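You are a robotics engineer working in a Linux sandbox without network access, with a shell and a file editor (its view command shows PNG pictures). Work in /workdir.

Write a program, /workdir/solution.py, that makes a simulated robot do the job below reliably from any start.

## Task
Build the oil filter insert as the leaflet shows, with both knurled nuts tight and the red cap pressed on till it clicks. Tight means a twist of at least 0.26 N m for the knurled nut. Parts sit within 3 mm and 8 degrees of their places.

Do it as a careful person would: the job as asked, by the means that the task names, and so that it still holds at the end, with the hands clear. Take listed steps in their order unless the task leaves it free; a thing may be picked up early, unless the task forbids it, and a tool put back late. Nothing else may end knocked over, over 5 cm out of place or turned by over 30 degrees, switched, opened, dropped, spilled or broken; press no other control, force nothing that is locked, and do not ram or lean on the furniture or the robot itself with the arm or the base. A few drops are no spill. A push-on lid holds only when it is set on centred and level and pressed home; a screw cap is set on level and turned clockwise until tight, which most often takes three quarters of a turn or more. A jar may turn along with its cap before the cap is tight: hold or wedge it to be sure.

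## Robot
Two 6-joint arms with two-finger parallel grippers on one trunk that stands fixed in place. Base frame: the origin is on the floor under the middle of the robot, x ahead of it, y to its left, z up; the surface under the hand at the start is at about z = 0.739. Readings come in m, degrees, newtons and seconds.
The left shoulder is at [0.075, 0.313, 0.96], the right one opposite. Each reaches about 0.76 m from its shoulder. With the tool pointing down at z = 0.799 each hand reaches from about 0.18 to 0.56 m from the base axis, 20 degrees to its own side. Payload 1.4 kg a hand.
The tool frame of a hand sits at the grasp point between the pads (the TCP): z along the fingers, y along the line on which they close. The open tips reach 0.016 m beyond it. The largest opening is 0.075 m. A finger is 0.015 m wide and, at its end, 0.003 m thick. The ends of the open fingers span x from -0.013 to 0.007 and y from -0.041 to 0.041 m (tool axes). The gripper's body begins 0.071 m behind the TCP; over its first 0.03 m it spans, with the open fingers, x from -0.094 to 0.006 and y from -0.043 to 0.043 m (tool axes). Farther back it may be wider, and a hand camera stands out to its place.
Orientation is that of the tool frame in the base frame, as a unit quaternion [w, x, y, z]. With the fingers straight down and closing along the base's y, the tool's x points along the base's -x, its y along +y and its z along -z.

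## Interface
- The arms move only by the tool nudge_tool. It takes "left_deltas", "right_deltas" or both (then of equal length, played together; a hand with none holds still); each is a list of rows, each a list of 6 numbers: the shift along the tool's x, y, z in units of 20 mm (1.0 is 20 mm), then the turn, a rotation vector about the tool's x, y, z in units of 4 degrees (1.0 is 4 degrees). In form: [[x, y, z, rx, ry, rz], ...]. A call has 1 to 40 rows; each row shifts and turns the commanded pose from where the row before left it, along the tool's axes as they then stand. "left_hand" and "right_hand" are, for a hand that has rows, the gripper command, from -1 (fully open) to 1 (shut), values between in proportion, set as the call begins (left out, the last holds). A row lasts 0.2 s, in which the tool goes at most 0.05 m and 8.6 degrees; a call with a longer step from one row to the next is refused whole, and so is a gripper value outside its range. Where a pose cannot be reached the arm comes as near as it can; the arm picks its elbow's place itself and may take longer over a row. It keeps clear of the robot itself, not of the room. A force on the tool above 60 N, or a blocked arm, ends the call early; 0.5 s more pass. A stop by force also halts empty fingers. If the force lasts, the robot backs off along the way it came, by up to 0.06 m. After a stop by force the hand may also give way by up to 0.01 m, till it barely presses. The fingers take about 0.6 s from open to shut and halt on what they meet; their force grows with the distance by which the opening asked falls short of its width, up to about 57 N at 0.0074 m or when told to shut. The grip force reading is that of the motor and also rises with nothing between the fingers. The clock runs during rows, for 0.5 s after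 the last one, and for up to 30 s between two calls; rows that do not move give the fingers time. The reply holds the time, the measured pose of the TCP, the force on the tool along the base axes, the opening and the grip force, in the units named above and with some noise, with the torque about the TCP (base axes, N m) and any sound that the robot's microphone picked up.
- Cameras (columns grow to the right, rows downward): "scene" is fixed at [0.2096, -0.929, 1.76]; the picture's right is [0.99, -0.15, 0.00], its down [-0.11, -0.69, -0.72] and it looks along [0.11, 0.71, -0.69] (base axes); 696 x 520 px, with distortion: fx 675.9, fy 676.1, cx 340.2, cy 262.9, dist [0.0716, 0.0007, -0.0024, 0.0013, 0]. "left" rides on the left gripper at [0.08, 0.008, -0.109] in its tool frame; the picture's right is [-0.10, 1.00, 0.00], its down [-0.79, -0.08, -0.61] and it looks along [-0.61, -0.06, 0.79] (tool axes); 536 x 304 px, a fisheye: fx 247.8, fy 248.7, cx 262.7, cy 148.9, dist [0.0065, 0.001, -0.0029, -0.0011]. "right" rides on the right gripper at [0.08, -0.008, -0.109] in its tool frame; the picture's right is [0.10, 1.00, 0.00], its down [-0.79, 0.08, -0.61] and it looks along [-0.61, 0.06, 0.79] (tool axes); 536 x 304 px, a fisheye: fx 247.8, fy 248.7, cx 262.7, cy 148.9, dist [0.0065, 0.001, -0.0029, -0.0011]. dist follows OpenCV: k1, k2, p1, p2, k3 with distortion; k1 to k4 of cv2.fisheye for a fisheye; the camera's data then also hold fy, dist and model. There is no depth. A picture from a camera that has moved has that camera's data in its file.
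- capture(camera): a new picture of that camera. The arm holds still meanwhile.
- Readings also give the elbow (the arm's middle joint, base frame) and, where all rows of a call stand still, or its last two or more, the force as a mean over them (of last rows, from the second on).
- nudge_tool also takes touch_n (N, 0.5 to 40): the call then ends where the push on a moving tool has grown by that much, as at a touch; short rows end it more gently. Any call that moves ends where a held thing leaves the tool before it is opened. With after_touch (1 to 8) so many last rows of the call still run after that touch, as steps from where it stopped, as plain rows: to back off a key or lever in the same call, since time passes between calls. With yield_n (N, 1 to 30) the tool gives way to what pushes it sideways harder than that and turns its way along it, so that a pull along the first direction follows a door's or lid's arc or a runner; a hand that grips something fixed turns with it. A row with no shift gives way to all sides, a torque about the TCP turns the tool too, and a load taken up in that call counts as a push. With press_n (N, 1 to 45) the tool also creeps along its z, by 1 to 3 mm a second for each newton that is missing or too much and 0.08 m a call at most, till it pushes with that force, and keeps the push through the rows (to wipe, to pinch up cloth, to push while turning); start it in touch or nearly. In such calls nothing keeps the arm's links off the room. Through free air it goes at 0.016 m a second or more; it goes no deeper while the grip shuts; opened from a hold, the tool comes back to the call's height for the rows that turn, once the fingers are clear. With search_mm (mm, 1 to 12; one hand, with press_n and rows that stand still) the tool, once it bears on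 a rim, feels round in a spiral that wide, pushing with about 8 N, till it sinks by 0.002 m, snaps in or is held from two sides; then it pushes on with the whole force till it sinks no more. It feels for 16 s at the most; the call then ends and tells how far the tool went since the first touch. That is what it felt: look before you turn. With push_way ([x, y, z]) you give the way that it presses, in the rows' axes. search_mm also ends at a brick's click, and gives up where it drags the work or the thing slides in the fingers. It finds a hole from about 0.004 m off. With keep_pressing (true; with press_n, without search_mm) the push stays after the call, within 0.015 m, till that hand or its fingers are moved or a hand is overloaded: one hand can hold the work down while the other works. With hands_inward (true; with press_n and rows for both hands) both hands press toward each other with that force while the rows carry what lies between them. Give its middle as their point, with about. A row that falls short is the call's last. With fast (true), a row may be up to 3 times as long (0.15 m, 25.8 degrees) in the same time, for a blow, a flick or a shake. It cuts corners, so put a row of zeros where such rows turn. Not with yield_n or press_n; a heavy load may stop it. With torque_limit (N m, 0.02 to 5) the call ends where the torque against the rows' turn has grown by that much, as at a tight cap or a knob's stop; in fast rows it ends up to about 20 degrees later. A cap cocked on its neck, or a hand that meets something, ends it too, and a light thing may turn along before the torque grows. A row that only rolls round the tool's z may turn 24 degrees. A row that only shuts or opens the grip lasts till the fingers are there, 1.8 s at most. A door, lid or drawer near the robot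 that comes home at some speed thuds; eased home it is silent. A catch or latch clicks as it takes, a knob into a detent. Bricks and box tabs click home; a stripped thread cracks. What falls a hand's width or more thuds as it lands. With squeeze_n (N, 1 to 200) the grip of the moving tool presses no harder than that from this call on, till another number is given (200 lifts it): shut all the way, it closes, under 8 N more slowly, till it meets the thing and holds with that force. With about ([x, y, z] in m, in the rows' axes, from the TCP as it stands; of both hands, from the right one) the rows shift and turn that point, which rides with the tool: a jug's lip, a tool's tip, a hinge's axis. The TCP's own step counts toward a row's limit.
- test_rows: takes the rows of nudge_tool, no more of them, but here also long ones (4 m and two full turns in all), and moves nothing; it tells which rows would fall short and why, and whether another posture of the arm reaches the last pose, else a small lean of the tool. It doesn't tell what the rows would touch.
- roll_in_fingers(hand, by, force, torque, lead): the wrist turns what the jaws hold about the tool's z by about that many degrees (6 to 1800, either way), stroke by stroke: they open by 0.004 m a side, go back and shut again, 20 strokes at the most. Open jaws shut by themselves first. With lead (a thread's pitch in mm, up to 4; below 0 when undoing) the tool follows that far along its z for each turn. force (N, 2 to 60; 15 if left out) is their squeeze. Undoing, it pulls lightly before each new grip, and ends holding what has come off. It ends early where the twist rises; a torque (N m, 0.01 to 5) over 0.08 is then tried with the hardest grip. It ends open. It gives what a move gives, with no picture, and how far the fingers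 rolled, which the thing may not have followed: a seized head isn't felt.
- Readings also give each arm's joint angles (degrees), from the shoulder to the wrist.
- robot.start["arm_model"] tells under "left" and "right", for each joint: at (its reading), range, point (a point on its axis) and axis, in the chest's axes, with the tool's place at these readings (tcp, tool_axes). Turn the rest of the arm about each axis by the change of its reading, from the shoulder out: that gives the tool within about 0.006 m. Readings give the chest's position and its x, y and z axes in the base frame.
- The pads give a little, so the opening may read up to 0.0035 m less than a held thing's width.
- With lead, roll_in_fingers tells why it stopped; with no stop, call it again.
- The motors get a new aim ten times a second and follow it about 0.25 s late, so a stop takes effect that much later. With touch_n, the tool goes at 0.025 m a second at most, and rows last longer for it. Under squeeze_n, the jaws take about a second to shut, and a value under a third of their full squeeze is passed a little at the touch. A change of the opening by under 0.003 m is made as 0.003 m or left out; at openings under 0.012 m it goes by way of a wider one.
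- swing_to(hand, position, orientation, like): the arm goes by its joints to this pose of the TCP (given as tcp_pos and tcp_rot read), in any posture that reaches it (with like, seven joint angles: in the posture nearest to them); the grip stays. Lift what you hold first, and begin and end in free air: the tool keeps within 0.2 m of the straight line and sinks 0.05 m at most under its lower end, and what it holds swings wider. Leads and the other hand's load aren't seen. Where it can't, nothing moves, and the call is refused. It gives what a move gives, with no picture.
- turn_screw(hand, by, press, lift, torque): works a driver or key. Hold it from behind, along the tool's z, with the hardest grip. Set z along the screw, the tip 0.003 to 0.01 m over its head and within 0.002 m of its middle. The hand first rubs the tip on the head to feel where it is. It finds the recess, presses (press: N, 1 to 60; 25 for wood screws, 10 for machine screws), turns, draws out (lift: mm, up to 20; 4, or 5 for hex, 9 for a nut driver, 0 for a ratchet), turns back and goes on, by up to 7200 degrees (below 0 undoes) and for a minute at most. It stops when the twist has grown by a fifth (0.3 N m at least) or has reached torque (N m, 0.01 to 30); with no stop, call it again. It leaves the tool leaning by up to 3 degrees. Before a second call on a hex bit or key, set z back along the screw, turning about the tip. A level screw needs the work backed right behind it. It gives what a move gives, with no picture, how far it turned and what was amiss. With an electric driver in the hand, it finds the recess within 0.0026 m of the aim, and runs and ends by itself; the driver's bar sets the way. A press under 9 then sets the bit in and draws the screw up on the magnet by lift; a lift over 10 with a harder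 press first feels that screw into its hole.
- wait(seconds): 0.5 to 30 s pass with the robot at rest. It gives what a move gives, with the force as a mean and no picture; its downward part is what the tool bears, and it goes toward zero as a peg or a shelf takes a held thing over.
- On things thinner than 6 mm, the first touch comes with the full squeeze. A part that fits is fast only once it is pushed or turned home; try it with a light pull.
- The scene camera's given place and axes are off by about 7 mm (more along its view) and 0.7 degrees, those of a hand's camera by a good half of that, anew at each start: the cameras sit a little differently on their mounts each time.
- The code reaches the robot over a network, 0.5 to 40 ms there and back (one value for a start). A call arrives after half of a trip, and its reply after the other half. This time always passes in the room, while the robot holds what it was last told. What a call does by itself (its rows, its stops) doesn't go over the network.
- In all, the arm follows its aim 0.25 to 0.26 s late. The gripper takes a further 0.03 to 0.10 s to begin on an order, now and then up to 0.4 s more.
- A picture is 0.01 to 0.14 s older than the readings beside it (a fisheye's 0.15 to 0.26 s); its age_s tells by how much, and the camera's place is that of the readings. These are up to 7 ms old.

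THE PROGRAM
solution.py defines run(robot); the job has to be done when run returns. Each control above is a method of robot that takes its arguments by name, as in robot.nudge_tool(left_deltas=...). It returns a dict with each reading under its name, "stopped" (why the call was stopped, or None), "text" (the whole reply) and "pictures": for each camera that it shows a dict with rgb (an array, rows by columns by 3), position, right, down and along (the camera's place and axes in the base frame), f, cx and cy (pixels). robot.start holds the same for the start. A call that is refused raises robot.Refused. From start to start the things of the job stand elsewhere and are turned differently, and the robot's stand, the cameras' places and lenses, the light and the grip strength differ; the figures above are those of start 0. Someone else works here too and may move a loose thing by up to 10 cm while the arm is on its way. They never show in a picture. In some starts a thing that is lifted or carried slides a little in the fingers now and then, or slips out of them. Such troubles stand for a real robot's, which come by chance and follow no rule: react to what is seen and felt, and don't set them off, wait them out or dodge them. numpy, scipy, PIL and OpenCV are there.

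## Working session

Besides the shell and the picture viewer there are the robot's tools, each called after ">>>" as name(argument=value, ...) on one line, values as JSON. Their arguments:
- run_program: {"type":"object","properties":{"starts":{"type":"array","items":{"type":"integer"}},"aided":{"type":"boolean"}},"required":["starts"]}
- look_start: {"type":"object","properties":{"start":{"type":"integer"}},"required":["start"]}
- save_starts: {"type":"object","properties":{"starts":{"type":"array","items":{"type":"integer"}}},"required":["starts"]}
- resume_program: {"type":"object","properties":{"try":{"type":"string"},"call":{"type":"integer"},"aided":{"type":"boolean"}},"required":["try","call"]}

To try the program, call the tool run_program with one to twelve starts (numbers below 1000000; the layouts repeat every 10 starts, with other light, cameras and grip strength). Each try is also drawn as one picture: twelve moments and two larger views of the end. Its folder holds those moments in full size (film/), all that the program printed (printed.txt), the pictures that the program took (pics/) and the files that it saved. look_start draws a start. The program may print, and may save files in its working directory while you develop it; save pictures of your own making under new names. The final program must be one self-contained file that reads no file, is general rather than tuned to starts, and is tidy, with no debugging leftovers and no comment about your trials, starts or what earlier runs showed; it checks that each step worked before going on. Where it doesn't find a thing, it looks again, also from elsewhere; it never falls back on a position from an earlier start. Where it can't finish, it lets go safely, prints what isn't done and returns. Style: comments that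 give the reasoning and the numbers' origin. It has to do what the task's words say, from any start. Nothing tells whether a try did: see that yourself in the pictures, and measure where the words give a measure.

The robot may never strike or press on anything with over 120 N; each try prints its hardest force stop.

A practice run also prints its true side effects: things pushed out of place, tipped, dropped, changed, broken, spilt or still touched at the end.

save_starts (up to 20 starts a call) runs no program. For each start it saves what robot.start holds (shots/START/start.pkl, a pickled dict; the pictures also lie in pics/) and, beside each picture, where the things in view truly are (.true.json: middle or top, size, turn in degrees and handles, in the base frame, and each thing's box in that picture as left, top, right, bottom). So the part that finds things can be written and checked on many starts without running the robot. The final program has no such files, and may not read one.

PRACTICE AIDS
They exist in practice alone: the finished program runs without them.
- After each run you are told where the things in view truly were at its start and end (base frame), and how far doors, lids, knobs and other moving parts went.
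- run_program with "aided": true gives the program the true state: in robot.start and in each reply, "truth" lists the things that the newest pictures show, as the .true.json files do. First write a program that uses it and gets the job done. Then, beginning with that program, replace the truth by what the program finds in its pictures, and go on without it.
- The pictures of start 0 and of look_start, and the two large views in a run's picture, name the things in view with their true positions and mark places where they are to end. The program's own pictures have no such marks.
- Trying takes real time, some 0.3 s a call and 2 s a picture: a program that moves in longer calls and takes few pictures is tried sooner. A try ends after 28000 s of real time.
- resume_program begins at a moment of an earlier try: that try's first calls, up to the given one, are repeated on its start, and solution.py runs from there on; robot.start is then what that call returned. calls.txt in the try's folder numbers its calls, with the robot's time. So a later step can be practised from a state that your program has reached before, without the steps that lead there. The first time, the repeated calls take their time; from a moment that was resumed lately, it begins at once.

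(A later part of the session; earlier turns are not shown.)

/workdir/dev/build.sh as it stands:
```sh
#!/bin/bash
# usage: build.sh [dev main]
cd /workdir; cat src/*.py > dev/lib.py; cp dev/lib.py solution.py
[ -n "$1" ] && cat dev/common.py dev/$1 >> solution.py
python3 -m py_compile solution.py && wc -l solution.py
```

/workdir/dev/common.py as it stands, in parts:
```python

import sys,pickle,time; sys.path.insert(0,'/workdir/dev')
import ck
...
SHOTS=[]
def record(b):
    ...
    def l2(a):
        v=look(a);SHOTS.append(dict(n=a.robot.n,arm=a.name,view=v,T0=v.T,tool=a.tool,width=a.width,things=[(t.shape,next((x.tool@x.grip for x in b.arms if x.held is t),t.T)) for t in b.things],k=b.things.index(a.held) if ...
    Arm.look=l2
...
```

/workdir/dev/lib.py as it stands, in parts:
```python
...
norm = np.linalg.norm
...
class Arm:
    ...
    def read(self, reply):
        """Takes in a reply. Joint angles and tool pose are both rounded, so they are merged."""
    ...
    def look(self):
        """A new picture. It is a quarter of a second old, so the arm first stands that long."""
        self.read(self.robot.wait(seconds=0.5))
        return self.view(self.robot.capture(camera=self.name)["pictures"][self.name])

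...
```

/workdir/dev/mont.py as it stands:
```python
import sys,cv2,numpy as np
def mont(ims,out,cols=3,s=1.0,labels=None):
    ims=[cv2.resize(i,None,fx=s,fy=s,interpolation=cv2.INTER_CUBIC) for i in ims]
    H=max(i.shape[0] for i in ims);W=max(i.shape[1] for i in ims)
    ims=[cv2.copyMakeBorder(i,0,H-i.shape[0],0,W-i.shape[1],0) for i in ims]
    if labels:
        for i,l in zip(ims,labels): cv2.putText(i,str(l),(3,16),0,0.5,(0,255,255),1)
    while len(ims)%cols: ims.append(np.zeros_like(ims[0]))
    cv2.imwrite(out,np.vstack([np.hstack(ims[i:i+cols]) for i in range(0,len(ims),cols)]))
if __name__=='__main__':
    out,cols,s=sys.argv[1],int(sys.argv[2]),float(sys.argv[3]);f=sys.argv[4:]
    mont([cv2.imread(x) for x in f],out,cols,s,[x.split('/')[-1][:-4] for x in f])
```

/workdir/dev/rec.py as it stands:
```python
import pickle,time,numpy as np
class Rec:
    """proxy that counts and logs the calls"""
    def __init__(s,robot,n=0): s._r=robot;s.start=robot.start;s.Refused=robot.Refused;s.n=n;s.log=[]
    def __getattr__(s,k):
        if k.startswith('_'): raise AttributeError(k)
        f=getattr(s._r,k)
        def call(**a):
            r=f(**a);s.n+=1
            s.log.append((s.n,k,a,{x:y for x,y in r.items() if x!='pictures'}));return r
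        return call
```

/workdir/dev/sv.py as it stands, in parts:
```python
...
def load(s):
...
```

```bash
cd /workdir/dev && cat sv.py ck.py t28.py show.py | head -120; ls /workdir/runs/022_start13 | tr '\n' ' '
```

```text
import os;os.environ['OMP_NUM_THREADS']='1'
import lib,time,pickle
from lib import *
from mont import mont
np.set_printoptions(precision=2,suppress=True,linewidth=200)
SC=np.r_[[1e3]*3,[1/DEG]*3]
def load(s):
    d=pickle.load(open(f'/workdir/runs/009_start{s}/survey.pkl','rb'))
    V=[View(*v) for v in d['views']];M=[]
    for m in d['models']:
        a=ArmModel.__new__(ArmModel);a.__dict__=m;M.append(a)
    F=[np.array([.06,.3,.96]),np.array([.06,-.3,.96])];a,b=M[0].stand[:3,3],M[1].stand[:3,3]
    yaw=np.arctan2(*(a-b)[[1,0]])-np.pi/2;W=upright((a+b)/2,yaw)@pose(-(F[0]+F[1])/2)
    if os.path.exists('/workdir/tmp/W.pkl'): W=pickle.load(open('/workdir/tmp/W.pkl','rb'))[s];yaw=yaw_of(W)
    tr=[(t['name'],point(W,t['centre']),t.get('yaw',0)*DEG+yaw) for t in d['truth']]
    return V,M,W,tr,d
def draw(v,outline,s=3,box=None,col=(0,255,0),gam=1):
    uv=v.pixels(outline[:,:3]);c=uv.mean(0) if len(uv) else v.size/2
    w,h=box if box else (int(np.ptp(uv[:,0]))+24,int(np.ptp(uv[:,1]))+24)
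    A=np.array([[s,0,(w/2-c[0])*s],[0,s,(h/2-c[1])*s]])
    im=cv2.warpAffine(((v.picture['rgb'][...,::-1]/255.)**gam*255).astype(np.uint8),A,(int(w*s),int(h*s)),flags=cv2.INTER_CUBIC)
    for u in uv@A[:,:2].T+A[:,2]: cv2.circle(im,tuple((u*8).round().astype(int).tolist()),6,col,-1,cv2.LINE_AA,3)
    return im
def side(v,c,w,lo,hi,s=4,axis=EZ,gam=.7,marks=True):
    """picture laid on the upright plane through c facing the camera; s px per mm"""
    x=unit(np.cross(c-v.eye,axis));us=np.arange(-w,w,1/s)*MM;zs=np.arange(hi,lo,-1/s)*MM
    P=c+us[None,:,None]*x+zs[:,None,None]*axis
    im=cv2.remap(((v.picture['rgb'][...,::-1]/255.)**gam*255).astype(np.uint8),v.pixels(P).astype(np.float32),None,cv2.INTER_CUBIC)
    for z in range(int(np.ceil(lo/10))*10,int(hi),10):
        y=int((hi-z)*s);cv2.line(im,(0,y),(8,y),(0,255,255));cv2.putText(im,str(z),(9,y+4),0,.35,(0,255,255))
    e=v.eye-c-axis*(lo+hi)/2e3;cv2.putText(im,'d%d e%d'%(norm(e)*1e3,np.arcsin(e@axis/norm(e))/DEG),(40,12),0,.4,(255,255,0));return im
import ck
def bench(s,cls=None,path=None):
    cls=cls or Bench;b=cls.__new__(cls);b.__dict__=ck.load(path or f'/workdir/tmp/ck{s}.pkl',vars(lib));return b
"""checkpoints: pickle the job without robot; classes and shapes by name"""
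import pickle,io
def dump(obj,path,G):
    names={id(v):k for k,v in G.items() if (isinstance(v,type) and v.__module__==G['Thing'].__module__) or isinstance(v,G['Shape'])}
    class P(pickle.Pickler):
        def persistent_id(s,o):
            if id(o) in names: return names[id(o)]
            if type(o).__name__ in('Rec','Fake'): return '@robot'
        def reducer_override(s,o):
            if isinstance(o,G['View']): return (G['View'],(o.picture,o.T,o.blockers))
            return NotImplemented
    with open(path,'wb') as f: P(f,4).dump(obj)
def load(path,G,robot=None):
    class U(pickle.Unpickler):
        def persistent_load(s,k): return robot if k=='@robot' else G[k]
    return U(open(path,'rb')).load()
from sv import *
import sys
d=ck.load('../runs/%s/shots.pkl'%sys.argv[1],vars(lib));lo,hi=map(int,sys.argv[2:4])
prev={}
for n,k,a,r in d['log']:
    if k=='capture': continue
    for h in('left','right'):
        q=np.delete(r[h+'_joint angles'],2);p=np.array(r[h+'_tcp_pos'])*1e3
        if lo<=n<=hi and h+'_deltas' in a:
            rows=np.array(a[h+'_deltas']);w,*x=r[h+'_tcp_rot'];R=Rotation.from_quat([*x,w]).as_matrix()
            print(n,h[0],len(rows),'cmd',(R@rows[:,:3].sum(0)*20).round(1),'got',(p-prev[h][0]).round(1),'dq',(q-prev[h][1]).round(1),'F',r[h+'_ft_force'],'w %.1f'%(r[h+'_width']*1e3),r['stopped'] or '')
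        prev[h]=p,q
print(prev)
"""show.py run n1 n2 ... : shots with overlays"""
from sv import *
import sys
d=ck.load('../runs/%s/shots.pkl'%sys.argv[1],vars(lib));ims=[];L=[]
print([s['n'] for s in d['shots']])
for s in d['shots']:
    if str(s['n']) in sys.argv[2:]:
        v=s['view'];v.T=s['T0'];TH=s['things']
        out=[sh.outline(v,T,np.vstack([a.columns(shifted(b,-2*MM*EZ),MM) for a,b in TH if b is not T and not (sh is BASE and a is BASE_FOOT)])) for sh,T in TH]
        im=cv2.resize(((v.picture['rgb'][...,::-1]/255.)**.7*255).astype(np.uint8),None,fx=1.8,fy=1.8,interpolation=cv2.INTER_CUBIC)
        for u in (v.pixels(np.vstack(out)[:,:3])+.5)*1.8-.5: cv2.circle(im,tuple((u*8).round().astype(int).tolist()),5,(0,255,0),-1,cv2.LINE_AA,3)
        ims.append(im);L.append(s['n'])
        if os.environ.get('TR'): print(s['n'],[(t['name'],t['centre'],t.get('yaw'),{k:x for k,x in t.items() if k not in('name','centre','yaw','box','size')}) for t in s['truth'] or [] if any(k in t['name'] for k in os.environ['TR'].split(','))])
if ims: mont(ims,'../tmp/m.png',2,labels=L)
calls.txt ck103.pkl ck134.pkl ck163.pkl ck190.pkl ck217.pkl ck245.pkl ck277.pkl ck305.pkl ck337.pkl ck366.pkl ck395.pkl ck428.pkl ck461.pkl ck609.pkl film film.png log.txt pics printed.txt shots.pkl solution.py 
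```

View /workdir/runs/022_start13/film.png

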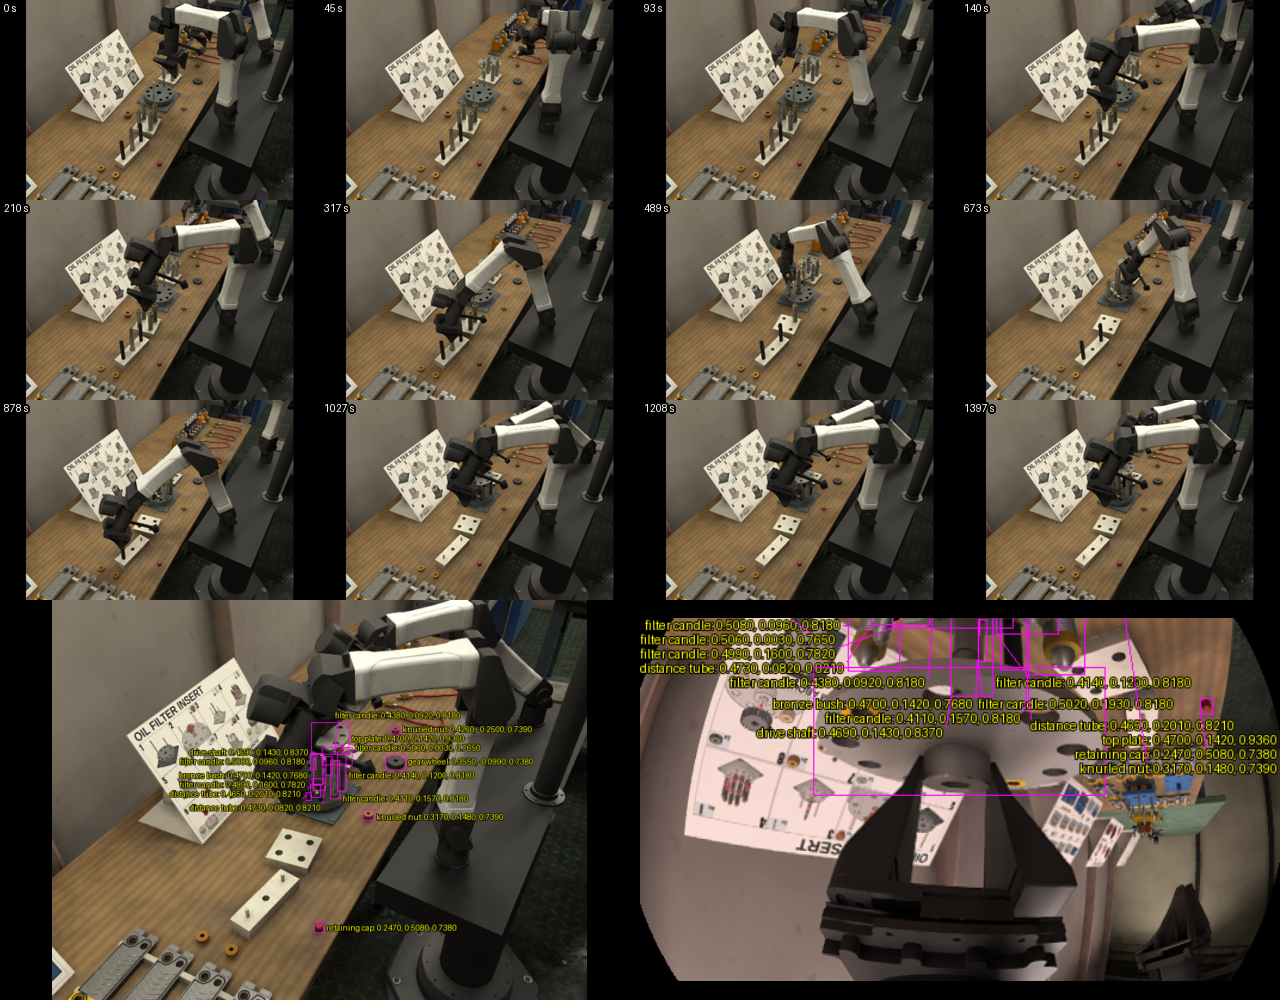

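```bash
cd /workdir/dev && cat > ev.py <<'E'
"""ev.py run : odd truth states and stops/sounds through the log"""
from sv import *
import sys
for run in sys.argv[1:]:
    d=ck.load('../runs/%s/shots.pkl'%run,vars(lib));print('==',run);last=set();ln=0
    for n,k,a,r in d['log']:
        if r.get('stopped') and 'torque' not in r['stopped'] or r.get('heard'): print(n,k,r.get('heard'),(r.get('stopped') or '')[:110])
        if k=='capture' and r.get('truth'):
            odd={(t['name'],*np.round(t['centre'],2).tolist(),t.get('tilt')) for t in r['truth'] if t.get('tilt',0)>=4 and any(w in t['name'] for w in('filter c','distance','bush','shaft','top p','gear','retain','knurl'))}
            if odd-last: print(ln,n,odd-last)
            last|=odd;ln=n
E
python3 ev.py 022_start{10,11,12,13,14,15,16,17,18} | cut -c1-220; python3 - <<'E'
from sv import *
d=ck.load('../runs/022_start13/shots.pkl',vars(lib))
for n,k,a,r in d['log'][300:304]: print(n,k,len(r.get('truth') or []),(r.get('truth') or [None])[0])
E
```

```text
== 022_start10
966 nudge_tool snap 
== 022_start11
117 nudge_tool None stopped in row 6 (left hand): the held thing left the tool; the commanded pose is now the measured one
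955 nudge_tool None stopped in row 17 (left hand): the held thing left the tool; the commanded pose is now the measured one
975 nudge_tool thud stopped in row 18 (left hand): the held thing left the tool; the commanded pose is now the measured one
1022 1071 {('gear wheel', 0.59, 0.0, 0.94, 18)}
1111 nudge_tool snap 
== 022_start12
860 nudge_tool None stopped in row 7 (left hand): the arm was blocked; the commanded pose is now the measured one
867 nudge_tool thud, thud 
839 870 {('retaining cap', 0.71, 0.02, 0.74, 164)}
== 022_start13
215 nudge_tool thud, thud 
204 217 {('filter candle', 0.51, 0.0, 0.76, 90), ('filter candle', 0.83, 0.52, 0.0, 90)}
302 nudge_tool None stopped in row 4 (left hand): the force on the tool passed its limit at 198 N (the readings are from after the
291 305 {('filter candle', 0.5, 0.16, 0.78, 90)}
== 022_start14
311 325 {('filter candle', 0.47, 0.28, 0.75, 90)}
1284 nudge_tool snap 
== 022_start15
505 564 {('top plate', 0.54, 0.02, 0.95, 5)}
564 614 {('bronze bush', 0.54, 0.02, 0.79, 4), ('drive shaft', 0.54, 0.02, 0.86, 4)}
== 022_start16
323 336 {('filter candle', 0.67, -0.14, 0.75, 90)}
435 nudge_tool None stopped in row 7 (left hand): the held thing left the tool; the commanded pose is now the measured one
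== 022_start17
1113 nudge_tool None stopped in row 6 (left hand): the held thing left the tool; the commanded pose is now the measured one
1194 nudge_tool snap 
== 022_start18
958 nudge_tool snap 
301 nudge_tool 16 {'name': 'filter candle', 'centre': [0.833, 0.515, 0.001], 'size': [0.022, 0.022, 0.127], 'yaw': -20.0, 'tilt': 90, 'foot_top_z': [-0.012, 0.014]}
302 nudge_tool 16 {'name': 'filter candle', 'centre': [0.833, 0.515, 0.001], 'size': [0.022, 0.022, 0.127], 'yaw': -20.0, 'tilt': 90, 'foot_top_z': [-0.012, 0.014]}
303 nudge_tool 16 {'name': 'filter candle', 'centre': [0.833, 0.515, 0.001], 'size': [0.022, 0.022, 0.127], 'yaw': -20.0, 'tilt': 90, 'foot_top_z': [-0.012, 0.014]}
304 wait 16 {'name': 'filter candle', 'centre': [0.833, 0.515, 0.001], 'size': [0.022, 0.022, 0.127], 'yaw': -20.0, 'tilt': 90, 'foot_top_z': [-0.012, 0.014]}
```

```bash
cd /workdir/dev && python3 t28.py 022_start13 209 216 | head -n -1; echo; python3 t28.py 022_start13 297 304| head -n -1; echo; python3 t28.py 022_start14 316 324| head -n -1; echo; python3 t28.py 022_start16 328 335| head -n -1; echo; python3 t28.py 022_start15 122 131| head -n -1; echo;  python3 t28.py 022_start12 853 868| head -n -1
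```

```text
209 l 10 cmd [ -1.5  -0.3 -13.1] got [  0.8   0.1 -11.9] dq [ 0.1  0.5  1.8 -2.3  0.5 -0.1] F [0.6, 0.5, -0.1] w 20.9 
210 l 10 cmd [ -0.5  -1.4 -11.9] got [ 0.  -0.6 -7.5] dq [ 0.2 -0.1  1.9 -2.1  0.1 -0.1] F [4.6, -0.3, 2.7] w 20.9 
211 l 4 cmd [ 1.4 -0.5  7.4] got [-0.1  0.1  0.3] dq [0.  0.  0.  0.1 0.1 0. ] F [1.8, -1.3, 0.6] w 20.9 
212 l 8 cmd [ -9.4   3.5 -18.2] got [-0.5 -0.2 -0.5] dq [ 0.  -0.1  0.2 -0.2 -0.1  0. ] F [1.3, 0.7, 4.9] w 20.9 
213 l 8 cmd [ 7.7 -2.9 15.2] got [0.5 0.1 0.4] dq [ 0.   0.3 -0.6  0.4  0.1  0. ] F [-0.5, 0.5, 0.4] w 20.9 
214 l 4 cmd [0. 0. 0.] got [ 0.1 -0.4  0.3] dq [ 0.1 -0.1  0.1  0.   0.   0.1] F [3.4, -0.3, -0.6] w 30.7 
215 l 14 cmd [-3.6 11.5 76. ] got [-6.2  9.8 75.7] dq [ -0.8  -2.4 -12.8  15.7   0.1  -0.8] F [-0.7, -0.4, -0.1] w 30.7 

297 l 10 cmd [ 0.6  2.7 -8.3] got [-0.2  1.1 -8.9] dq [-0.1  1.2  0.8 -2.   0.1  0.1] F [-0.6, 0.5, 1.2] w 20.9 
298 l 10 cmd [-0.7 -2.4 -5.5] got [-0.2 -1.1 -2.3] dq [ 0.2  0.4  0.2 -0.5  0.2  0.3] F [-0.8, -0.2, 3.2] w 20.9 
299 l 4 cmd [ 2.9 -0.7  8.4] got [0.2 1.  0.2] dq [-0.2 -0.1 -0.1  0.2 -0.1 -0.1] F [0.1, 0.4, -1.0] w 20.9 
300 l 8 cmd [-17.7   4.8 -15.3] got [-1.4 -1.  -0.6] dq [ 0.2  0.1  0.   0.2 -0.1  0. ] F [-1.0, 0.1, 2.3] w 20.9 
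301 l 8 cmd [14.4 -3.9 12.8] got [1.  0.9 0.9] dq [-0.2  0.  -0.4  0.5  0.1  0. ] F [-0.6, -0.2, -1.0] w 20.9 
302 l 4 cmd [0. 0. 0.] got [ 2.6 -0.3  2.1] dq [ 0.1 -0.1 -0.2 -0.2  0.3  0.4] F [0.8, 0.6, 1.9] w 30.7 stopped in row 4 (left hand): the force on the tool passed its limit at 198 N (the readings are from after the stop); the commanded pose is now the measured one
303 l 10 cmd [-42.2  -8.6  36. ] got [-42.2  -9.6  34.5] dq [  4.3 -11.    5.2   7.1   1.6   3.7] F [2.1, 0.5, 0.6] w 30.7 

316 r 10 cmd [-3.7  3.9 -8.8] got [-2.5  1.7 -7.5] dq [ 0.2  0.5  0.8 -1.2 -0.3  0.3] F [0.6, 0.1, 1.7] w 20.8 
317 r 10 cmd [-0.  -0.1 -7.4] got [-0.4  0.8 -6.6] dq [ 0.2  0.7  0.5 -1.2  0.1  0.1] F [-0.1, 0.0, 0.7] w 20.8 
318 r 10 cmd [ 0.6 -0.9 -5.8] got [ 1.1 -0.2 -5.3] dq [-0.1  0.6  0.3 -0.9  0.   0. ] F [0.1, 0.5, 0.2] w 20.8 
319 r 4 cmd [1.9 1.5 9.8] got [-0.3 -0.2  0.9] dq [ 0.  -0.1 -0.2  0.4  0.1  0. ] F [0.3, -0.3, -1.3] w 20.8 
320 r 8 cmd [-15.4 -12.9 -24.1] got [-0.6 -0.9 -1.3] dq [ 0.   0.   0.5 -0.4  0.1  0.1] F [0.5, 1.1, 3.2] w 20.8 
321 r 8 cmd [12.5 10.5 20.3] got [0.6 1.1 0.7] dq [ 0.1  0.1 -0.4  0.2  0.2  0. ] F [2.3, 0.2, -0.4] w 20.8 
322 r 4 cmd [0. 0. 0.] got [0.6 1.1 1.9] dq [ 0.  -0.2  0.  -0.2 -0.2  0. ] F [0.7, 1.3, 0.3] w 30.7 
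323 r 10 cmd [-39.6 -17.1  34.7] got [-40.  -18.2  32.8] dq [  2.  -11.1  10.6   1.3   0.9   1.7] F [1.8, 1.6, -0.9] w 30.7 

328 l 10 cmd [ -1.3   2.4 -10.3] got [ -2.7   1.5 -10.2] dq [ 0.   0.1  2.2 -2.   0.2  0.4] F [-0.1, 0.1, 0.0] w 21.0 
329 l 10 cmd [ -0.2  -0.2 -10.2] got [-0.1 -0.1 -9.1] dq [ 0.1  0.5  1.2 -1.8  0.1  0. ] F [-1.5, 0.7, 0.7] w 21.0 
330 l 4 cmd [-0.  0. -0.] got [0. 0. 0.] dq [0. 0. 0. 0. 0. 0.] F [-0.2, -0.4, 0.4] w 21.0 
331 l 8 cmd [-18.6  13.8 -33. ] got [-1.4 -0.2 -2.2] dq [ 0.1  0.4 -0.6  0.6  0.1  0. ] F [-1.1, 0.5, 4.7] w 21.0 
332 l 8 cmd [ 14.8 -10.8  27.8] got [2.2 0.5 1.3] dq [-0.1  0.  -0.1 -0.1  0.1  0.1] F [-1.2, 1.3, 0.8] w 21.0 
333 l 4 cmd [0. 0. 0.] got [ 0.6 -1.1  0.1] dq [ 0.   0.   0.2 -0.6  0.   0. ] F [-0.9, 0.8, 0.8] w 30.9 
334 l 9 cmd [-30.5  20.2  28.2] got [-34.5  24.6  18.1] dq [  0.2 -11.5  16.7  -4.8   0.3   0. ] F [3.5, -1.3, -0.1] w 30.9 

122 l 4 cmd [-1.7 -0.7 -6.7] got [-1.4 -2.3 -3.5] dq [ 0.1 -0.1  0.9 -1.  -0.6 -0.4] F [2.0, -1.8, -0.7] w 34.2 
123 l 4 cmd [4.4 3.4 1.5] got [5.2 1.8 4.2] dq [-0.2  0.8 -2.5  1.4  0.6  0. ] F [-2.5, 1.8, -1.3] w 34.2 
124 l 10 cmd [-2.8  0.3 -9.3] got [-0.3 -0.3 -7.5] dq [-0.1 -1.1  4.  -3.6 -0.2  0.5] F [0.6, 0.0, -1.1] w 34.2 
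125 l 10 cmd [-0.7 -1.2 -7.7] got [-0.8 -0.5 -7.9] dq [ 0.1  0.4  1.  -1.2  0.1  0. ] F [1.2, -0.7, -0.3] w 34.2 
126 l 10 cmd [-0.6 -1.1 -7.9] got [ 0.3 -1.  -6.1] dq [ 0.1  0.8 -0.2 -0.5  0.  -0.2] F [2.9, -1.0, 0.6] w 34.2 
127 l 4 cmd [ 1.7 -0.7 10.4] got [-0.7  0.6  1.9] dq [ 0.  -0.4  0.3  0.1  0.1  0. ] F [-0.9, 0.9, -1.5] w 34.2 
128 l 9 cmd [-13.    7.3 -25.1] got [-0.5  0.1 -3. ] dq [ 0.   0.3  0.  -0.1 -0.1  0. ] F [-1.4, 0.9, 0.2] w 34.2 
129 l 8 cmd [ 9.6 -5.4 19.4] got [ 0.4 -0.3  2.4] dq [ 0.   0.  -0.4  0.4  0.   0.1] F [-2.1, 1.7, -1.5] w 34.2 
130 l 4 cmd [0. 0. 0.] got [-1.4  0.9 -1.5] dq [ 0.  -0.4  1.  -0.5  0.1  0. ] F [3.6, -1.2, -1.0] w 44.2 
131 l 12 cmd [ 2.1  5.1 59.5] got [ 1.3  3.7 66. ] dq [ -0.3   0.3 -15.6  15.3   0.1  -0.1] F [-2.8, 0.8, 0.8] w 44.2 

853 l 7 cmd [ -8.3   4.  -17.2] got [-0.4  1.  -0.9] dq [-0.1  0.5 -0.7  0.9  0.  -0.1] F [-1.5, 0.2, 14.3] w 17.0 
854 l 7 cmd [ -7.8   3.7 -16.9] got [-1.  -1.2 -0.8] dq [ 0.1 -0.4  0.8 -0.6  0.1  0.2] F [-0.4, -0.2, 17.7] w 17.0 
855 l 7 cmd [ -7.7   3.7 -16.5] got [-1.   1.7 -2.5] dq [-0.1  0.5 -0.6  0.9 -0.1 -0.1] F [-1.3, 1.8, 19.5] w 17.0 
856 l 7 cmd [ -7.2   3.5 -16.1] got [-0.4  0.5 -0.8] dq [ 0.   0.1  0.   0.1  0.  -0.1] F [-0.5, 0.3, 20.6] w 17.0 
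857 l 7 cmd [ -6.9   3.3 -15.7] got [-1.   0.3 -6. ] dq [ 0.   0.2  0.8 -0.6  0.1  0.2] F [-1.1, 0.4, 23.8] w 17.0 
858 l 7 cmd [ -6.5   3.2 -15.4] got [-0.6 -0.4 -0.3] dq [ 0.1  0.1 -0.1  0.2  0.  -0.1] F [-1.8, 0.9, 25.7] w 17.0 
859 l 7 cmd [ -6.3   3.  -15. ] got [ 0.2  0.6 -0.6] dq [-0.1  0.4 -0.7  0.7  0.  -0.1] F [-0.3, -0.5, 30.2] w 17.0 
860 l 7 cmd [ -5.2   2.4 -15.1] got [ 7.  -4.9 14.3] dq [ 0.1 -1.5  0.5 -2.5 -0.3  0.1] F [-2.2, 0.7, 1.7] w 17.0 stopped in row 7 (left hand): the arm was blocked; the commanded pose is now the measured one
861 l 7 cmd [ -9.9   4.9 -18.4] got [-1.4  1.2 -1.1] dq [ 0.   0.3 -0.5  0.9  0.1 -0.1] F [0.5, 0.1, 5.0] w 17.0 
862 l 7 cmd [ -9.2   4.6 -18. ] got [-0.3  0.4 -0.6] dq [-0.1 -0.3  0.7 -0.5  0.  -0.1] F [-0.8, -1.0, 9.5] w 17.0 
863 l 18 cmd [-45.3  18.4 318.7] got [ 58.5 -30.5 250.6] dq [  0.1 -10.8 -12.4 -18.4  -0.8   0. ] F [-10.0, 4.6, -6.8] w 17.0 
864 l 6 cmd [ -1.4   0.1 -19.9] got [ -1.1  -0.1 -21.6] dq [ 0.  -2.4  8.6 -5.8  0.   0.1] F [3.0, -1.0, 1.3] w 17.0 
865 l 8 cmd [-10.2   5.  -48.1] got [ -8.6   5.1 -37.8] dq [-0.1  0.5  1.9  4.7 -0.2 -0.1] F [-1.2, 0.1, 0.5] w 17.0 
866 l 8 cmd [ 3.9 -2.1 47.2] got [ 9.5 -5.1 30.1] dq [ 0.1  0.2 -2.4 -3.7  0.1  0.1] F [0.0, 0.3, -1.3] w 17.0 
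867 l 4 cmd [0. 0. 0.] got [ 0.  -0.4  5.5] dq [ 0.   0.1 -0.8  0.3  0.1 -0.1] F [0.4, 0.6, -0.3] w 27.0 
868 l 7 cmd [-16.3  12.8  17.5] got [-17.9  12.6  19.1] dq [-0.4 -1.3 -5.3  9.6 -0.4 -0.4] F [1.3, -1.5, 1.8] w 27.0 
```

```bash
free -m; cat /sys/fs/cgroup/memory.max /sys/fs/cgroup/memory.peak /sys/fs/cgroup/memory.events 2>/dev/null; df -h /workdir | tail -1; du -sh /workdir/runs; ls -l --time-style=full-iso /workdir/runs/022_start19/ | awk '{print $7,$9}' | sort | cut -c1-8,19-50 | tr '\n' ' '; ls -l --time-style=full-iso /workdir/runs/022_start14/ | awk '{print $7,$9}' | sort | cut -c1-8,19-50| tr '\n' ' '
```

```text
               total        used        free      shared  buff/cache   available
Mem:            3984         333        3006          13         869        3651
Swap:              0           0           0
/dev/vda        252G  3.5G   78G   5% /
1.9G	/workdir/runs
  00:00:00 calls.txt 00:00:00 film.png 09:12:26 solution.py 09:12:27 printed.txt 09:18:40 ck105.pkl 09:20:10 ck133.pkl 09:21:40 ck165.pkl 09:22:48 ck195.pkl 09:24:03 ck224.pkl 09:25:12 ck253.pkl 09:26:25 ck282.pkl 09:27:24 ck309.pkl 09:28:52 ck343.pkl 09:30:03 ck375.pkl 09:31:08 ck402.pkl 09:32:36 ck434.pkl 09:33:16 pics 09:35:49 log.txt 09:44:22 film   00:00:00 calls.txt 00:00:00 film.png 09:12:44 solution.py 09:12:44 printed.txt 09:19:23 ck103.pkl 09:20:51 ck134.pkl 09:22:16 ck163.pkl 09:23:27 ck191.pkl 09:25:50 ck237.pkl 09:26:55 ck265.pkl 09:28:19 ck297.pkl 09:29:27 ck325.pkl 09:30:58 ck358.pkl 09:32:12 ck386.pkl 09:33:44 ck413.pkl 09:45:05 ck446.pkl 09:48:14 ck499.pkl 09:50:00 ck534.pkl 09:51:09 ck562.pkl 10:31:35 ck1102.pkl 10:32:42 ck1130.pkl 10:41:55 ck1228.pkl 10:43:11 ck1257.pkl 10:45:10 pics 10:45:10 ck1292.pkl 10:45:10 log.txt 10:45:10 shots.pkl 10:46:08 film 
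```

```bash
cd /workdir; for s in 11 12 14 17 18; do echo == $s; grep -E "top p|gear|cap|nut" runs/022_start$s/log.txt | sed -E 's/ (seen|at|grip|regrip) [-0-9.,]+( [0-9]+)?( True| False)?/\2/g' | cut -c1-330; done
```

```text
== 11
549 top p r 45/23 91 88 87 88 hover 0.3,0.9,51.0 home 0.9,0.9,1.4 pressed -1.0,-0.4,-0.4 sprang 1.5,1.1,3.2
583 nut l 35/18 83 88 88 INJ -3.0,0.5,0.0 hover -0.2,-0.7,12.1 home 4.7,-1.6,0.8 pressed 1.2,-0.9,0.0 sprang -0.3,0.1,-0.2
745 nut r 35/18 85 87 87 hover 0.6,0.8,14.9 home 2.3,1.7,0.4 pressed 1.5,1.7,-0.2 sprang -1.4,-1.3,-0.2
925 gear l 40/17 93 77 79 81 hover -0.6,-1.0,27.0 caught 0.4,-0.0,1.9 spun 4.4,-2.7,1.4 caught 4.3,-1.3,3.9 spun 3.8,-0.6,0.0 caught 4.2,-0.7,9.6 spun 3.5,-0.3,-0.7 caught 4.2,-0.4,2.5 spun 4.0,-0.3,2.3 caught 4.3,-0.8,12.1 TROUBLE 975 the gear slipped out of the fingers
1005 gear l 45/17 90 62 69 81 hover 0.2,-0.7,28.0 caught 0.5,0.3,12.5 spun -0.5,0.6,12.2 caught 0.4,0.8,12.3 spun -1.0,0.5,11.5 caught 3.6,-0.8,10.4 spun 2.8,-0.7,7.9 caught 4.8,-0.6,9.7 spun 0.2,0.2,1.2 caught 3.7,-0.8,5.2 spun 2.0,-0.4,5.2 caught 3.8,-0.7,5.2 spun 1.9,-0.6,5.0 caught 3.4,-1.4,5.4 spun 1.3,-1.0,3.5 caught 3.5,-
1086 cap l 40/17 94 80 83 hover 0.0,-0.1,14.4 home 0.5,0.4,0.8 click 18 snap [-2.3, 0.9, 16.4] [ -3.2   1.6 169.9] pressed -0.7,-0.1,-2.0 sprang -0.9,0.5,-0.4
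== 12
482 top p r 45/23 88 87 86 hover 0.6,0.9,48.7 home 0.1,1.4,1.2 pressed -2.1,-0.0,-1.0 sprang 0.2,0.7,-1.1
514 nut l 25/19 85 85 96 82 INJ -3.0,0.5,0.0 hover -0.1,-0.6,13.4 home 3.6,-1.3,1.3 pressed 0.1,-0.1,0.3 sprang -0.1,-0.1,-0.0
628 nut r 40/17 87 76 85 hover 0.9,-0.2,12.7 home 1.2,1.6,1.2 pressed 0.1,1.0,0.0 sprang -0.6,-0.3,-0.6
792 gear l 35/18 92 85 85 89 hover 0.3,0.5,28.4 home 0.6,-0.7,0.2 pressed -1.5,0.3,-1.2 sprang -0.0,-0.1,0.0
825 cap l 35/18 89 47 92 hover 0.8,0.5,14.6 caught 2.7,-0.9,7.9 spun -0.8,0.5,0.3 home 0.8,-0.5,0.5 click 42 None [-0.8, -1.0, 9.5] [ -1.1   0.5 176.1] pressed 53.4,-29.8,197.7 sprang 0.2,0.2,5.5
== 14
499 top p r 25/25 90 91 86 hover -0.7,-0.3,49.1 caught -0.9,0.7,14.3 spun -1.5,-0.2,9.3 home -0.1,1.0,0.8 pressed -1.9,0.6,0.0 sprang 0.0,0.0,0.0
534 nut l 20/19 89 79 78 INJ -3.0,0.5,0.0 hover -0.2,-0.4,14.0 home 4.7,-2.8,-0.1 pressed 1.5,-1.7,-0.6 sprang -1.4,0.7,-0.2
1102 nut r 15/19 78 81 84 hover -0.6,1.1,11.8 home 0.9,1.0,0.7 pressed 0.7,0.8,0.3 sprang 0.0,-0.4,0.6
1228 gear l 25/19 90 87 86 hover -0.6,-0.1,26.1 home -0.3,0.5,0.7 pressed -1.7,1.3,-0.2 sprang 0.3,-0.2,1.1
1257 cap l 25/19 91 87 88 hover 0.4,0.8,12.8 home -0.1,-0.2,0.6 click 24 snap [-0.8, 1.9, 21.5] [ -5.1   1.6 170.2] pressed -0.9,-1.4,-1.7 sprang -1.1,0.7,-1.7
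== 17
487 top p r 50/22 89 84 82 hover -0.2,-0.3,49.3 home 0.4,0.3,1.3 pressed -2.0,-0.3,-1.1 sprang -1.0,-0.7,-0.9
518 nut l 15/19 86 79 77 INJ -3.0,0.5,0.0 hover 0.6,0.9,11.9 caught -0.8,-0.6,8.4 spun -0.2,-0.0,8.0 caught 0.1,-0.4,8.2 spun -0.1,-0.9,7.8 83 hover 0.5,-0.1,11.8 home 1.1,-1.0,0.5 pressed 1.1,-0.7,-0.4 sprang -1.3,0.6,-2.8
643 nut l 30/18 82 92 91 hover -0.4,-0.1,10.5 home 1.6,-0.8,0.6 pressed 1.3,0.2,-0.6 sprang -1.0,0.7,-1.0
1098 gear l 35/18 93 91 88 TROUBLE 1113 the gear slipped out of the fingers
1143 gear l 35/18 92 87 89 hover 0.8,0.1,29.1 home 0.2,-0.5,0.5 pressed -0.3,0.1,-0.8 sprang -0.6,0.7,-3.1
1172 cap l 25/19 96 88 91 hover 0.1,0.6,10.4 home -0.0,-0.5,0.9 click 9 snap [0.0, -1.0, 8.0] [ -1.    0.1 175.5] pressed -0.4,-0.2,-1.7 sprang -1.3,0.7,-1.8
== 18
545 top p r 30/24 90 90 89 88 hover 0.4,-0.5,50.4 home 0.0,0.7,0.8 pressed -2.0,0.1,-0.5 sprang 0.1,-0.1,0.0
580 nut l 25/19 88 93 92 INJ -3.0,0.5,0.0 hover -0.7,-0.2,12.7 caught 0.2,0.1,8.0 spun -1.7,-0.0,7.8 caught 0.6,-0.2,7.7 spun -0.6,-0.1,7.4 caught 0.6,-0.6,7.8 spun -1.3,0.5,6.9 85 hover 0.1,0.3,14.2 home 2.0,-1.7,0.2 pressed 1.5,-1.5,-0.5 sprang -0.6,0.3,-0.1
778 nut r 20/19 73 73 84 hover 0.1,0.2,13.2 home 1.5,1.0,0.4 pressed 1.1,0.7,-0.7 sprang -0.0,-0.0,0.0
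903 gear r 30/18 90 87 87 hover 0.2,-0.3,25.7 home 0.1,0.9,0.7 pressed -1.7,-0.7,-0.4 sprang 0.9,0.7,2.6
931 cap l 30/18 91 83 94 hover 0.2,-0.1,12.9 home -0.3,0.0,0.7 click 21 snap [-2.4, 1.7, 17.9] [ -3.3   2.2 172.1] pressed 0.1,0.1,-1.6 sprang -0.4,0.9,-0.3
```

```bash
cd /workdir; for s in 11 12 14 17 18; do echo == $s; python3 - <<E
import re
t=open('runs/022_start$s/log.txt').read()
for blk in re.findall(r'  stroke.*?(?=\n\d+ [a-z])',t,re.S):
    L=blk.split('\n');print(' '.join(L[0].split()[:5]),len(L[0].split())-5,L[1].split()[1:3],len(L)//2)
    R=[l for l in L[2::2]]
    for l in (R if len(R)<5 else R[:2]+R[len(R)//2:len(R)//2+1]+R[-2:]): print('    ',' '.join(x.split('/')[1][-2:] for x in l.split() if '/' in x),[x for x in l.split() if '/' in x][-1].split('/')[0])
E
done
```

```text
== 11
stroke left 55 38 -82 6 ['1.68', '637'] 4
     05 09 05 14 07 05 13 13 19 17 16 15.9
     19 18 24 29 27 30 41 31 32 28 36 15.5
     34 40 40 39 41 37 32 44 43 44 53 14.2
     41 37 44 37 48 47 51 49 57 10.9
stroke right 55 90 -30 1 ['0.03', '779'] 5
     08 10 06 13 05 08 10 11 14 08 15 15.7
     02 06 05 04 02 02 06 08 10 03 08 15.9
     18 19 24 24 27 27 34 26 37 34 31 14.9
     24 28 28 31 32 34 46 43 55 47 55 13.9
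     22 22 30 40 25 28 34 33 44 53 57 14.1
== 12
stroke left 45 44 -88 17 ['6.01', '615'] 1
     18 26 30 33 38 41 47 50 55 64 11.6
stroke right 60 90 -30 7 ['2.03', '686'] 4
     11 07 09 11 12 08 12 14 14 11 13 15.6
     08 08 14 09 10 10 11 08 09 13 14 15.8
     21 23 26 21 26 28 29 26 34 37 37 14.4
     22 29 29 32 19 27 34 45 44 45 56 14.5
== 14
stroke left 15 44 -88 17 ['5.99', '632'] 30
     12 25 34 41 44 48 53 54 52 50 46 12.9
     04 33 36 31 30 31 25 17 21 28 32 13.4
     05 26 36 35 28 27 20 19 33 33 42 13.1
     20 35 47 48 53 45 42 40 34 36 32 14.5
     25 44 59 1.0
stroke right 10 100 -32 17 ['5.99', '1200'] 2
     13 20 29 26 21 22 34 33 37 39 42 13.8
     07 31 42 45 49 50 54 55 63 9.1
== 17
stroke left 10 44 -88 17 ['5.99', '633'] 1
     13 32 39 46 47 52 56 6.4
stroke left 50 29 -104 17 ['6.03', '739'] 23
     20 17 14 16 14 27 22 32 31 35 34 14.4
     04 06 09 05 05 05 06 12 11 17 21 15.1
     21 23 24 25 27 26 31 22 16 03 15 15.3
     23 47 34 40 47 34 34 36 29 36 32 15.0
     28 34 41 66 4.7
== 18
stroke left 30 44 -88 17 ['5.98', '700'] 5
     10 22 20 19 13 19 24 30 26 34 35 13.8
     14 28 33 45 46 50 49 53 53 48 50 13.1
     12 29 28 37 42 50 54 51 45 42 45 13.2
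     14 27 35 42 51 53 49 46 47 44 37 13.6
     03 18 01 17 23 26 36 48 49 52 56 12.4
stroke right 25 100 -32 17 ['5.98', '876'] 2
     13 13 14 21 26 29 31 31 34 39 40 13.4
     12 43 44 45 52 53 54 56 8.5
```

```bash
cd /workdir
python3 - <<'E'
import re
p='/workdir/dev/common.py';t=open(p).read()
t=t.replace("v=look(a);SHOTS.append(dict(n=a.robot.n,arm=a.name,view=v,","v=look(a);u=copy.copy(v);u.light=u._slopes=None;SHOTS.append(dict(n=a.robot.n,arm=a.name,view=u,").replace("import sys,pickle,time;","import sys,pickle,time,copy;")
open(p,'w').write(t)
E
cat > dev/main_c.py <<'E'
def run(robot):
    rng=np.random.default_rng(0);h='left' if robot.start['left_width']<.025 else 'right'
    def N(rows,g): return robot.nudge_tool(**{h+'_deltas':rows,h+'_hand':g})
    Z=[[0]*6];at=np.zeros(6)
    for k in range(60):
        a=N(Z*4,1-2*30.9/75);to=rng.normal(0,[.05,.08,.03,.1,.1,.1]);b=N([(to-at).tolist()]+Z*6,1-2*30.9/75);at=to;c=N(Z*4,1)
        if any(r['stopped'] or r.get('heard') for r in(a,b,c)) or abs(c[h+'_width']-.021)>.002:
            print(k,[(r['stopped'],r.get('heard'),r[h+'_width']) for r in(a,b,c)]);break
    print('cycles',k)
E
dev/build.sh main_c.py
```

```text
1611 solution.py
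```

>>> resume_program(try="022_start13", call=301, aided=true)

```text
start 13: the program ran to its end; ended at 619 s after 3 calls; force stops 1, the hardest at 198 N; side effects: cf candle on the floor; picture: runs/023_start13/film.png
truly, at the start (base frame, m): filter candle middle [0.373, 0.377, 0.802], turned -79.0 degrees; filter candle middle [0.428, 0.388, 0.802], turned -79.0 degrees; filter candle middle [0.384, 0.322, 0.802], turned -79.0 degrees; filter candle middle [0.439, 0.333, 0.802], turned -79.0 degrees; filter candle middle [0.471, -0.008, 0.802], turned -88.0 degrees; filter candle middle [0.527, -0.006, 0.802], turned -88.0 degrees; filter candle middle [0.474, -0.064, 0.802], turned -88.0 degrees; filter candle middle [0.53, -0.062, 0.802], turned -88.0 degrees; distance tube middle [0.377, 0.578, 0.813], turned -94.0 degrees; distance tube middle [0.368, 0.463, 0.813], turned -94.0 degrees; bronze bush middle [0.527, 0.344, 0.745], turned 39.0 degrees; drive shaft middle [0.372, 0.52, 0.817], turned -94.0 degrees; top plate middle [0.593, -0.191, 0.742], turned 13.0 degrees; gear wheel middle [0.355, -0.099, 0.738], turned -98.0 degrees; retaining cap middle [0.247, 0.508, 0.738], turned -43.0 degrees; knurled nut middle [0.426, -0.25, 0.739], turned -118.0 degrees
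truly, at the end (base frame, m): filter candle middle [0.833, 0.515, 0.001], turned -20.0 degrees; filter candle middle [0.501, 0.193, 0.818], turned -61.0 degrees; filter candle middle [0.509, 0.096, 0.818], turned -101.0 degrees; filter candle middle [0.507, 0.002, 0.765], turned -24.0 degrees; filter candle middle [0.494, 0.168, 0.782], turned 72.0 degrees; filter candle middle [0.527, -0.008, 0.802], turned -86.0 degrees; filter candle middle [0.473, -0.065, 0.802], turned -87.0 degrees; filter candle middle [0.53, -0.063, 0.802], turned -88.0 degrees; distance tube middle [0.376, 0.578, 0.813], turned -94.0 degrees; distance tube middle [0.368, 0.462, 0.813], turned -94.0 degrees; bronze bush middle [0.47, 0.142, 0.768], turned 12.0 degrees; drive shaft middle [0.469, 0.143, 0.837], turned 173.0 degrees; top plate middle [0.593, -0.191, 0.742], turned 13.0 degrees; gear wheel middle [0.355, -0.099, 0.738], turned -98.0 degrees; retaining cap middle [0.247, 0.508, 0.738], turned -43.0 degrees; knurled nut middle [0.426, -0.25, 0.739], turned -118.0 degrees
0 [('stopped in row 4 (left hand): the force on the tool passed its limit at 198 N (the readings are from after the stop); the commanded pose is now the measured one', None, 0.0307), (None, None, 0.0307), (None, None, 0.0)]
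cycles 0
```

```bash
cd /workdir && cat > dev/main_c.py <<'E'
def run(robot):
    rng=np.random.default_rng(0);h='left' if robot.start['left_width']<.025 else 'right'
    def N(rows,g): return robot.nudge_tool(**{h+'_deltas':rows,h+'_hand':g})
    def T(tag):
        r=robot.capture(camera=h);print(tag,[(t['centre'],t['yaw'],t.get('tilt'),t.get('foot_top_z')) for t in r['truth'] if 'r candle' in t['name'] and norm(np.array(t['centre'][:2])-[.432,.187])<.025])
    Z=[[0]*6];at=np.zeros(6);T('held')
    for k in range(60):
        a=N(Z*4,1-2*30.9/75);to=rng.normal(0,[.05,.08,.03,.1,.1,.1])
        if k<2:T('open')
        b=N([(to-at).tolist()]+Z*6,1-2*30.9/75);at=to;c=N(Z*4,1)
        if any(r['stopped'] or r.get('heard') for r in(a,b,c)) or abs(c[h+'_width']-.021)>.002:
            print(k,[(r['stopped'],r.get('heard'),r[h+'_width']) for r in(a,b,c)]);break
    print('cycles',k)
E
dev/build.sh main_c.py
```

```text
1615 solution.py
```

>>> resume_program(try="022_start13", call=301, aided=true)

```text
start 13: the program ran to its end; ended at 619 s after 5 calls; force stops 1, the hardest at 198 N; side effects: cf candle on the floor; picture: runs/024_start13/film.png
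truly, at the start (base frame, m): filter candle middle [0.373, 0.377, 0.802], turned -79.0 degrees; filter candle middle [0.428, 0.388, 0.802], turned -79.0 degrees; filter candle middle [0.384, 0.322, 0.802], turned -79.0 degrees; filter candle middle [0.439, 0.333, 0.802], turned -79.0 degrees; filter candle middle [0.471, -0.008, 0.802], turned -88.0 degrees; filter candle middle [0.527, -0.006, 0.802], turned -88.0 degrees; filter candle middle [0.474, -0.064, 0.802], turned -88.0 degrees; filter candle middle [0.53, -0.062, 0.802], turned -88.0 degrees; distance tube middle [0.377, 0.578, 0.813], turned -94.0 degrees; distance tube middle [0.368, 0.463, 0.813], turned -94.0 degrees; bronze bush middle [0.527, 0.344, 0.745], turned 39.0 degrees; drive shaft middle [0.372, 0.52, 0.817], turned -94.0 degrees; top plate middle [0.593, -0.191, 0.742], turned 13.0 degrees; gear wheel middle [0.355, -0.099, 0.738], turned -98.0 degrees; retaining cap middle [0.247, 0.508, 0.738], turned -43.0 degrees; knurled nut middle [0.426, -0.25, 0.739], turned -118.0 degrees
truly, at the end (base frame, m): filter candle middle [0.501, 0.193, 0.818], turned -61.0 degrees; filter candle middle [0.509, 0.096, 0.818], turned -101.0 degrees; filter candle middle [0.507, 0.002, 0.765], turned -24.0 degrees; filter candle middle [0.494, 0.168, 0.782], turned 72.0 degrees; filter candle middle [0.527, -0.008, 0.802], turned -86.0 degrees; filter candle middle [0.473, -0.065, 0.802], turned -87.0 degrees; filter candle middle [0.53, -0.063, 0.802], turned -88.0 degrees; distance tube middle [0.376, 0.578, 0.813], turned -94.0 degrees; distance tube middle [0.368, 0.462, 0.813], turned -94.0 degrees; bronze bush middle [0.47, 0.142, 0.768], turned 12.0 degrees; drive shaft middle [0.469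, 0.143, 0.837], turned 173.0 degrees; top plate middle [0.593, -0.191, 0.742], turned 13.0 degrees; gear wheel middle [0.355, -0.099, 0.738], turned -98.0 degrees; retaining cap middle [0.247, 0.508, 0.738], turned -43.0 degrees; knurled nut middle [0.426, -0.25, 0.739], turned -118.0 degrees; knurled nut middle [0.317, 0.148, 0.739], turned 29.0 degrees
held [([0.43, 0.188, 0.819], -70.0, 1, [0.755, 0.883])]
open []
0 [('stopped in row 4 (left hand): the force on the tool passed its limit at 198 N (the readings are from after the stop); the commanded pose is now the measured one', None, 0.0307), (None, None, 0.0307), (None, None, 0.0)]
cycles 0
```

```bash
cd /workdir && sed -i "s/at=np.zeros(6);T('held')/at=np.zeros(6);robot.wait(seconds=1.3);T('held')/" dev/main_c.py && dev/build.sh main_c.py
```

```text
1615 solution.py
```

>>> resume_program(try="022_start13", call=301, aided=true)

```text
start 13: the program ran to its end; ended at 620 s after 6 calls; force stops 1, the hardest at 60 N; side effects: cf candle on the floor; cf candle is still touched; picture: runs/025_start13/film.png
truly, at the start (base frame, m): filter candle middle [0.373, 0.377, 0.802], turned -79.0 degrees; filter candle middle [0.428, 0.388, 0.802], turned -79.0 degrees; filter candle middle [0.384, 0.322, 0.802], turned -79.0 degrees; filter candle middle [0.439, 0.333, 0.802], turned -79.0 degrees; filter candle middle [0.471, -0.008, 0.802], turned -88.0 degrees; filter candle middle [0.527, -0.006, 0.802], turned -88.0 degrees; filter candle middle [0.474, -0.064, 0.802], turned -88.0 degrees; filter candle middle [0.53, -0.062, 0.802], turned -88.0 degrees; distance tube middle [0.377, 0.578, 0.813], turned -94.0 degrees; distance tube middle [0.368, 0.463, 0.813], turned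 -94.0 degrees; bronze bush middle [0.527, 0.344, 0.745], turned 39.0 degrees; drive shaft middle [0.372, 0.52, 0.817], turned -94.0 degrees; top plate middle [0.593, -0.191, 0.742], turned 13.0 degrees; gear wheel middle [0.355, -0.099, 0.738], turned -98.0 degrees; retaining cap middle [0.247, 0.508, 0.738], turned -43.0 degrees; knurled nut middle [0.426, -0.25, 0.739], turned -118.0 degrees
truly, at the end (base frame, m): filter candle middle [0.501, 0.193, 0.818], turned -131.0 degrees; filter candle middle [0.509, 0.096, 0.818], turned -101.0 degrees; filter candle middle [0.507, 0.002, 0.765], turned -24.0 degrees; filter candle middle [0.432, 0.187, 0.818], turned -2.0 degrees; filter candle middle [0.527, -0.008, 0.802], turned -86.0 degrees; filter candle middle [0.473, -0.065, 0.802], turned -87.0 degrees; filter candle middle [0.53, -0.063, 0.802], turned -88.0 degrees; distance tube middle [0.376, 0.578, 0.813], turned -94.0 degrees; distance tube middle [0.368, 0.462, 0.813], turned -94.0 degrees; bronze bush middle [0.47, 0.142, 0.768], turned 12.0 degrees; drive shaft middle [0.469, 0.143, 0.837], turned 173.0 degrees; top plate middle [0.593, -0.191, 0.742], turned 13.0 degrees; gear wheel middle [0.355, -0.099, 0.738], turned -98.0 degrees; retaining cap middle [0.247, 0.508, 0.738], turned -43.0 degrees; knurled nut middle [0.426, -0.25, 0.739], turned -118.0 degrees; knurled nut middle [0.317, 0.148, 0.739], turned 29.0 degrees
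held [([0.43, 0.188, 0.819], -70.0, 1, [0.755, 0.883])]
open [([0.431, 0.191, 0.819], -8.0, 4, [0.754, 0.883])]
0 [(None, None, 0.0307), ('stopped in row 5 (left hand): the force on the tool passed its limit at 60 N (the readings are from after the stop); the commanded pose is now the measured one', None, 0.0307), (None, None, 0.0209)]
cycles 0
```

```bash
cd /workdir/dev && cat > t32.py <<'E'
from sv import *
import sys
for run in sys.argv[1:]:
    d=ck.load('../runs/%s/shots.pkl'%run,vars(lib));print('==',run)
    tr=[(n,r['truth']) for n,k,a,r in d['log'] if k=='capture' and r.get('truth') and n<470]
    c=np.array([t['centre'] for n,T in tr for t in T if 'bush' in t['name']][-1]);S={}
    for n,T in tr:
        for t in T:
            p=np.array(t['centre'])-c
            if 'r candle' in t['name'] and abs(norm(p[:2])-.06)<.006 and p[2]<.056:
                S.setdefault(int(round(np.degrees(np.arctan2(p[1],p[0]))/36+.5)*36-18),[]).append('%d%s'%(t['yaw'],'/%d'%t['tilt'] if t['tilt'] else ''))
            if 'drive' in t['name'] and norm(p[:2])<.006 and p[2]<.075: S.setdefault('sh',[]).append('%d%s'%(t['yaw'],'/%d'%t['tilt'] if t['tilt'] else ''))
    for k,v in S.items(): print(k,' '.join('%s*%d'%(a,len(list(g))) for a,g in itertools.groupby(v)).replace('*1 ',' ')[:150])
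E
python3 t32.py 022_start{10,13,14,16}
```

```text
== 022_start10
sh 165*41
18 -126*37
-18 -79*33
54 -122*29
-54 -84*25
126 -71*21
-126 -113*16
162 -52*12
-162 -90*8
== 022_start13
sh -176*8 173*34
18 -121*4
54 -131*8 -113*22
-54 -101*26
-126 26*18
162 -69*14
-162 -119*10
== 022_start14
sh -94*41
18 -129*37
-18 -34*32
54 -135*28
-54 -79*24
-126 -124*16
162 -64*12
-162 -103*8
== 022_start16
sh -92*8 -91*40
18 -76*44
-18 -72*40
54 -117*35
-54 -77*31
126 -72*27
162 -116*4 -117*15
-162 -97*15
```

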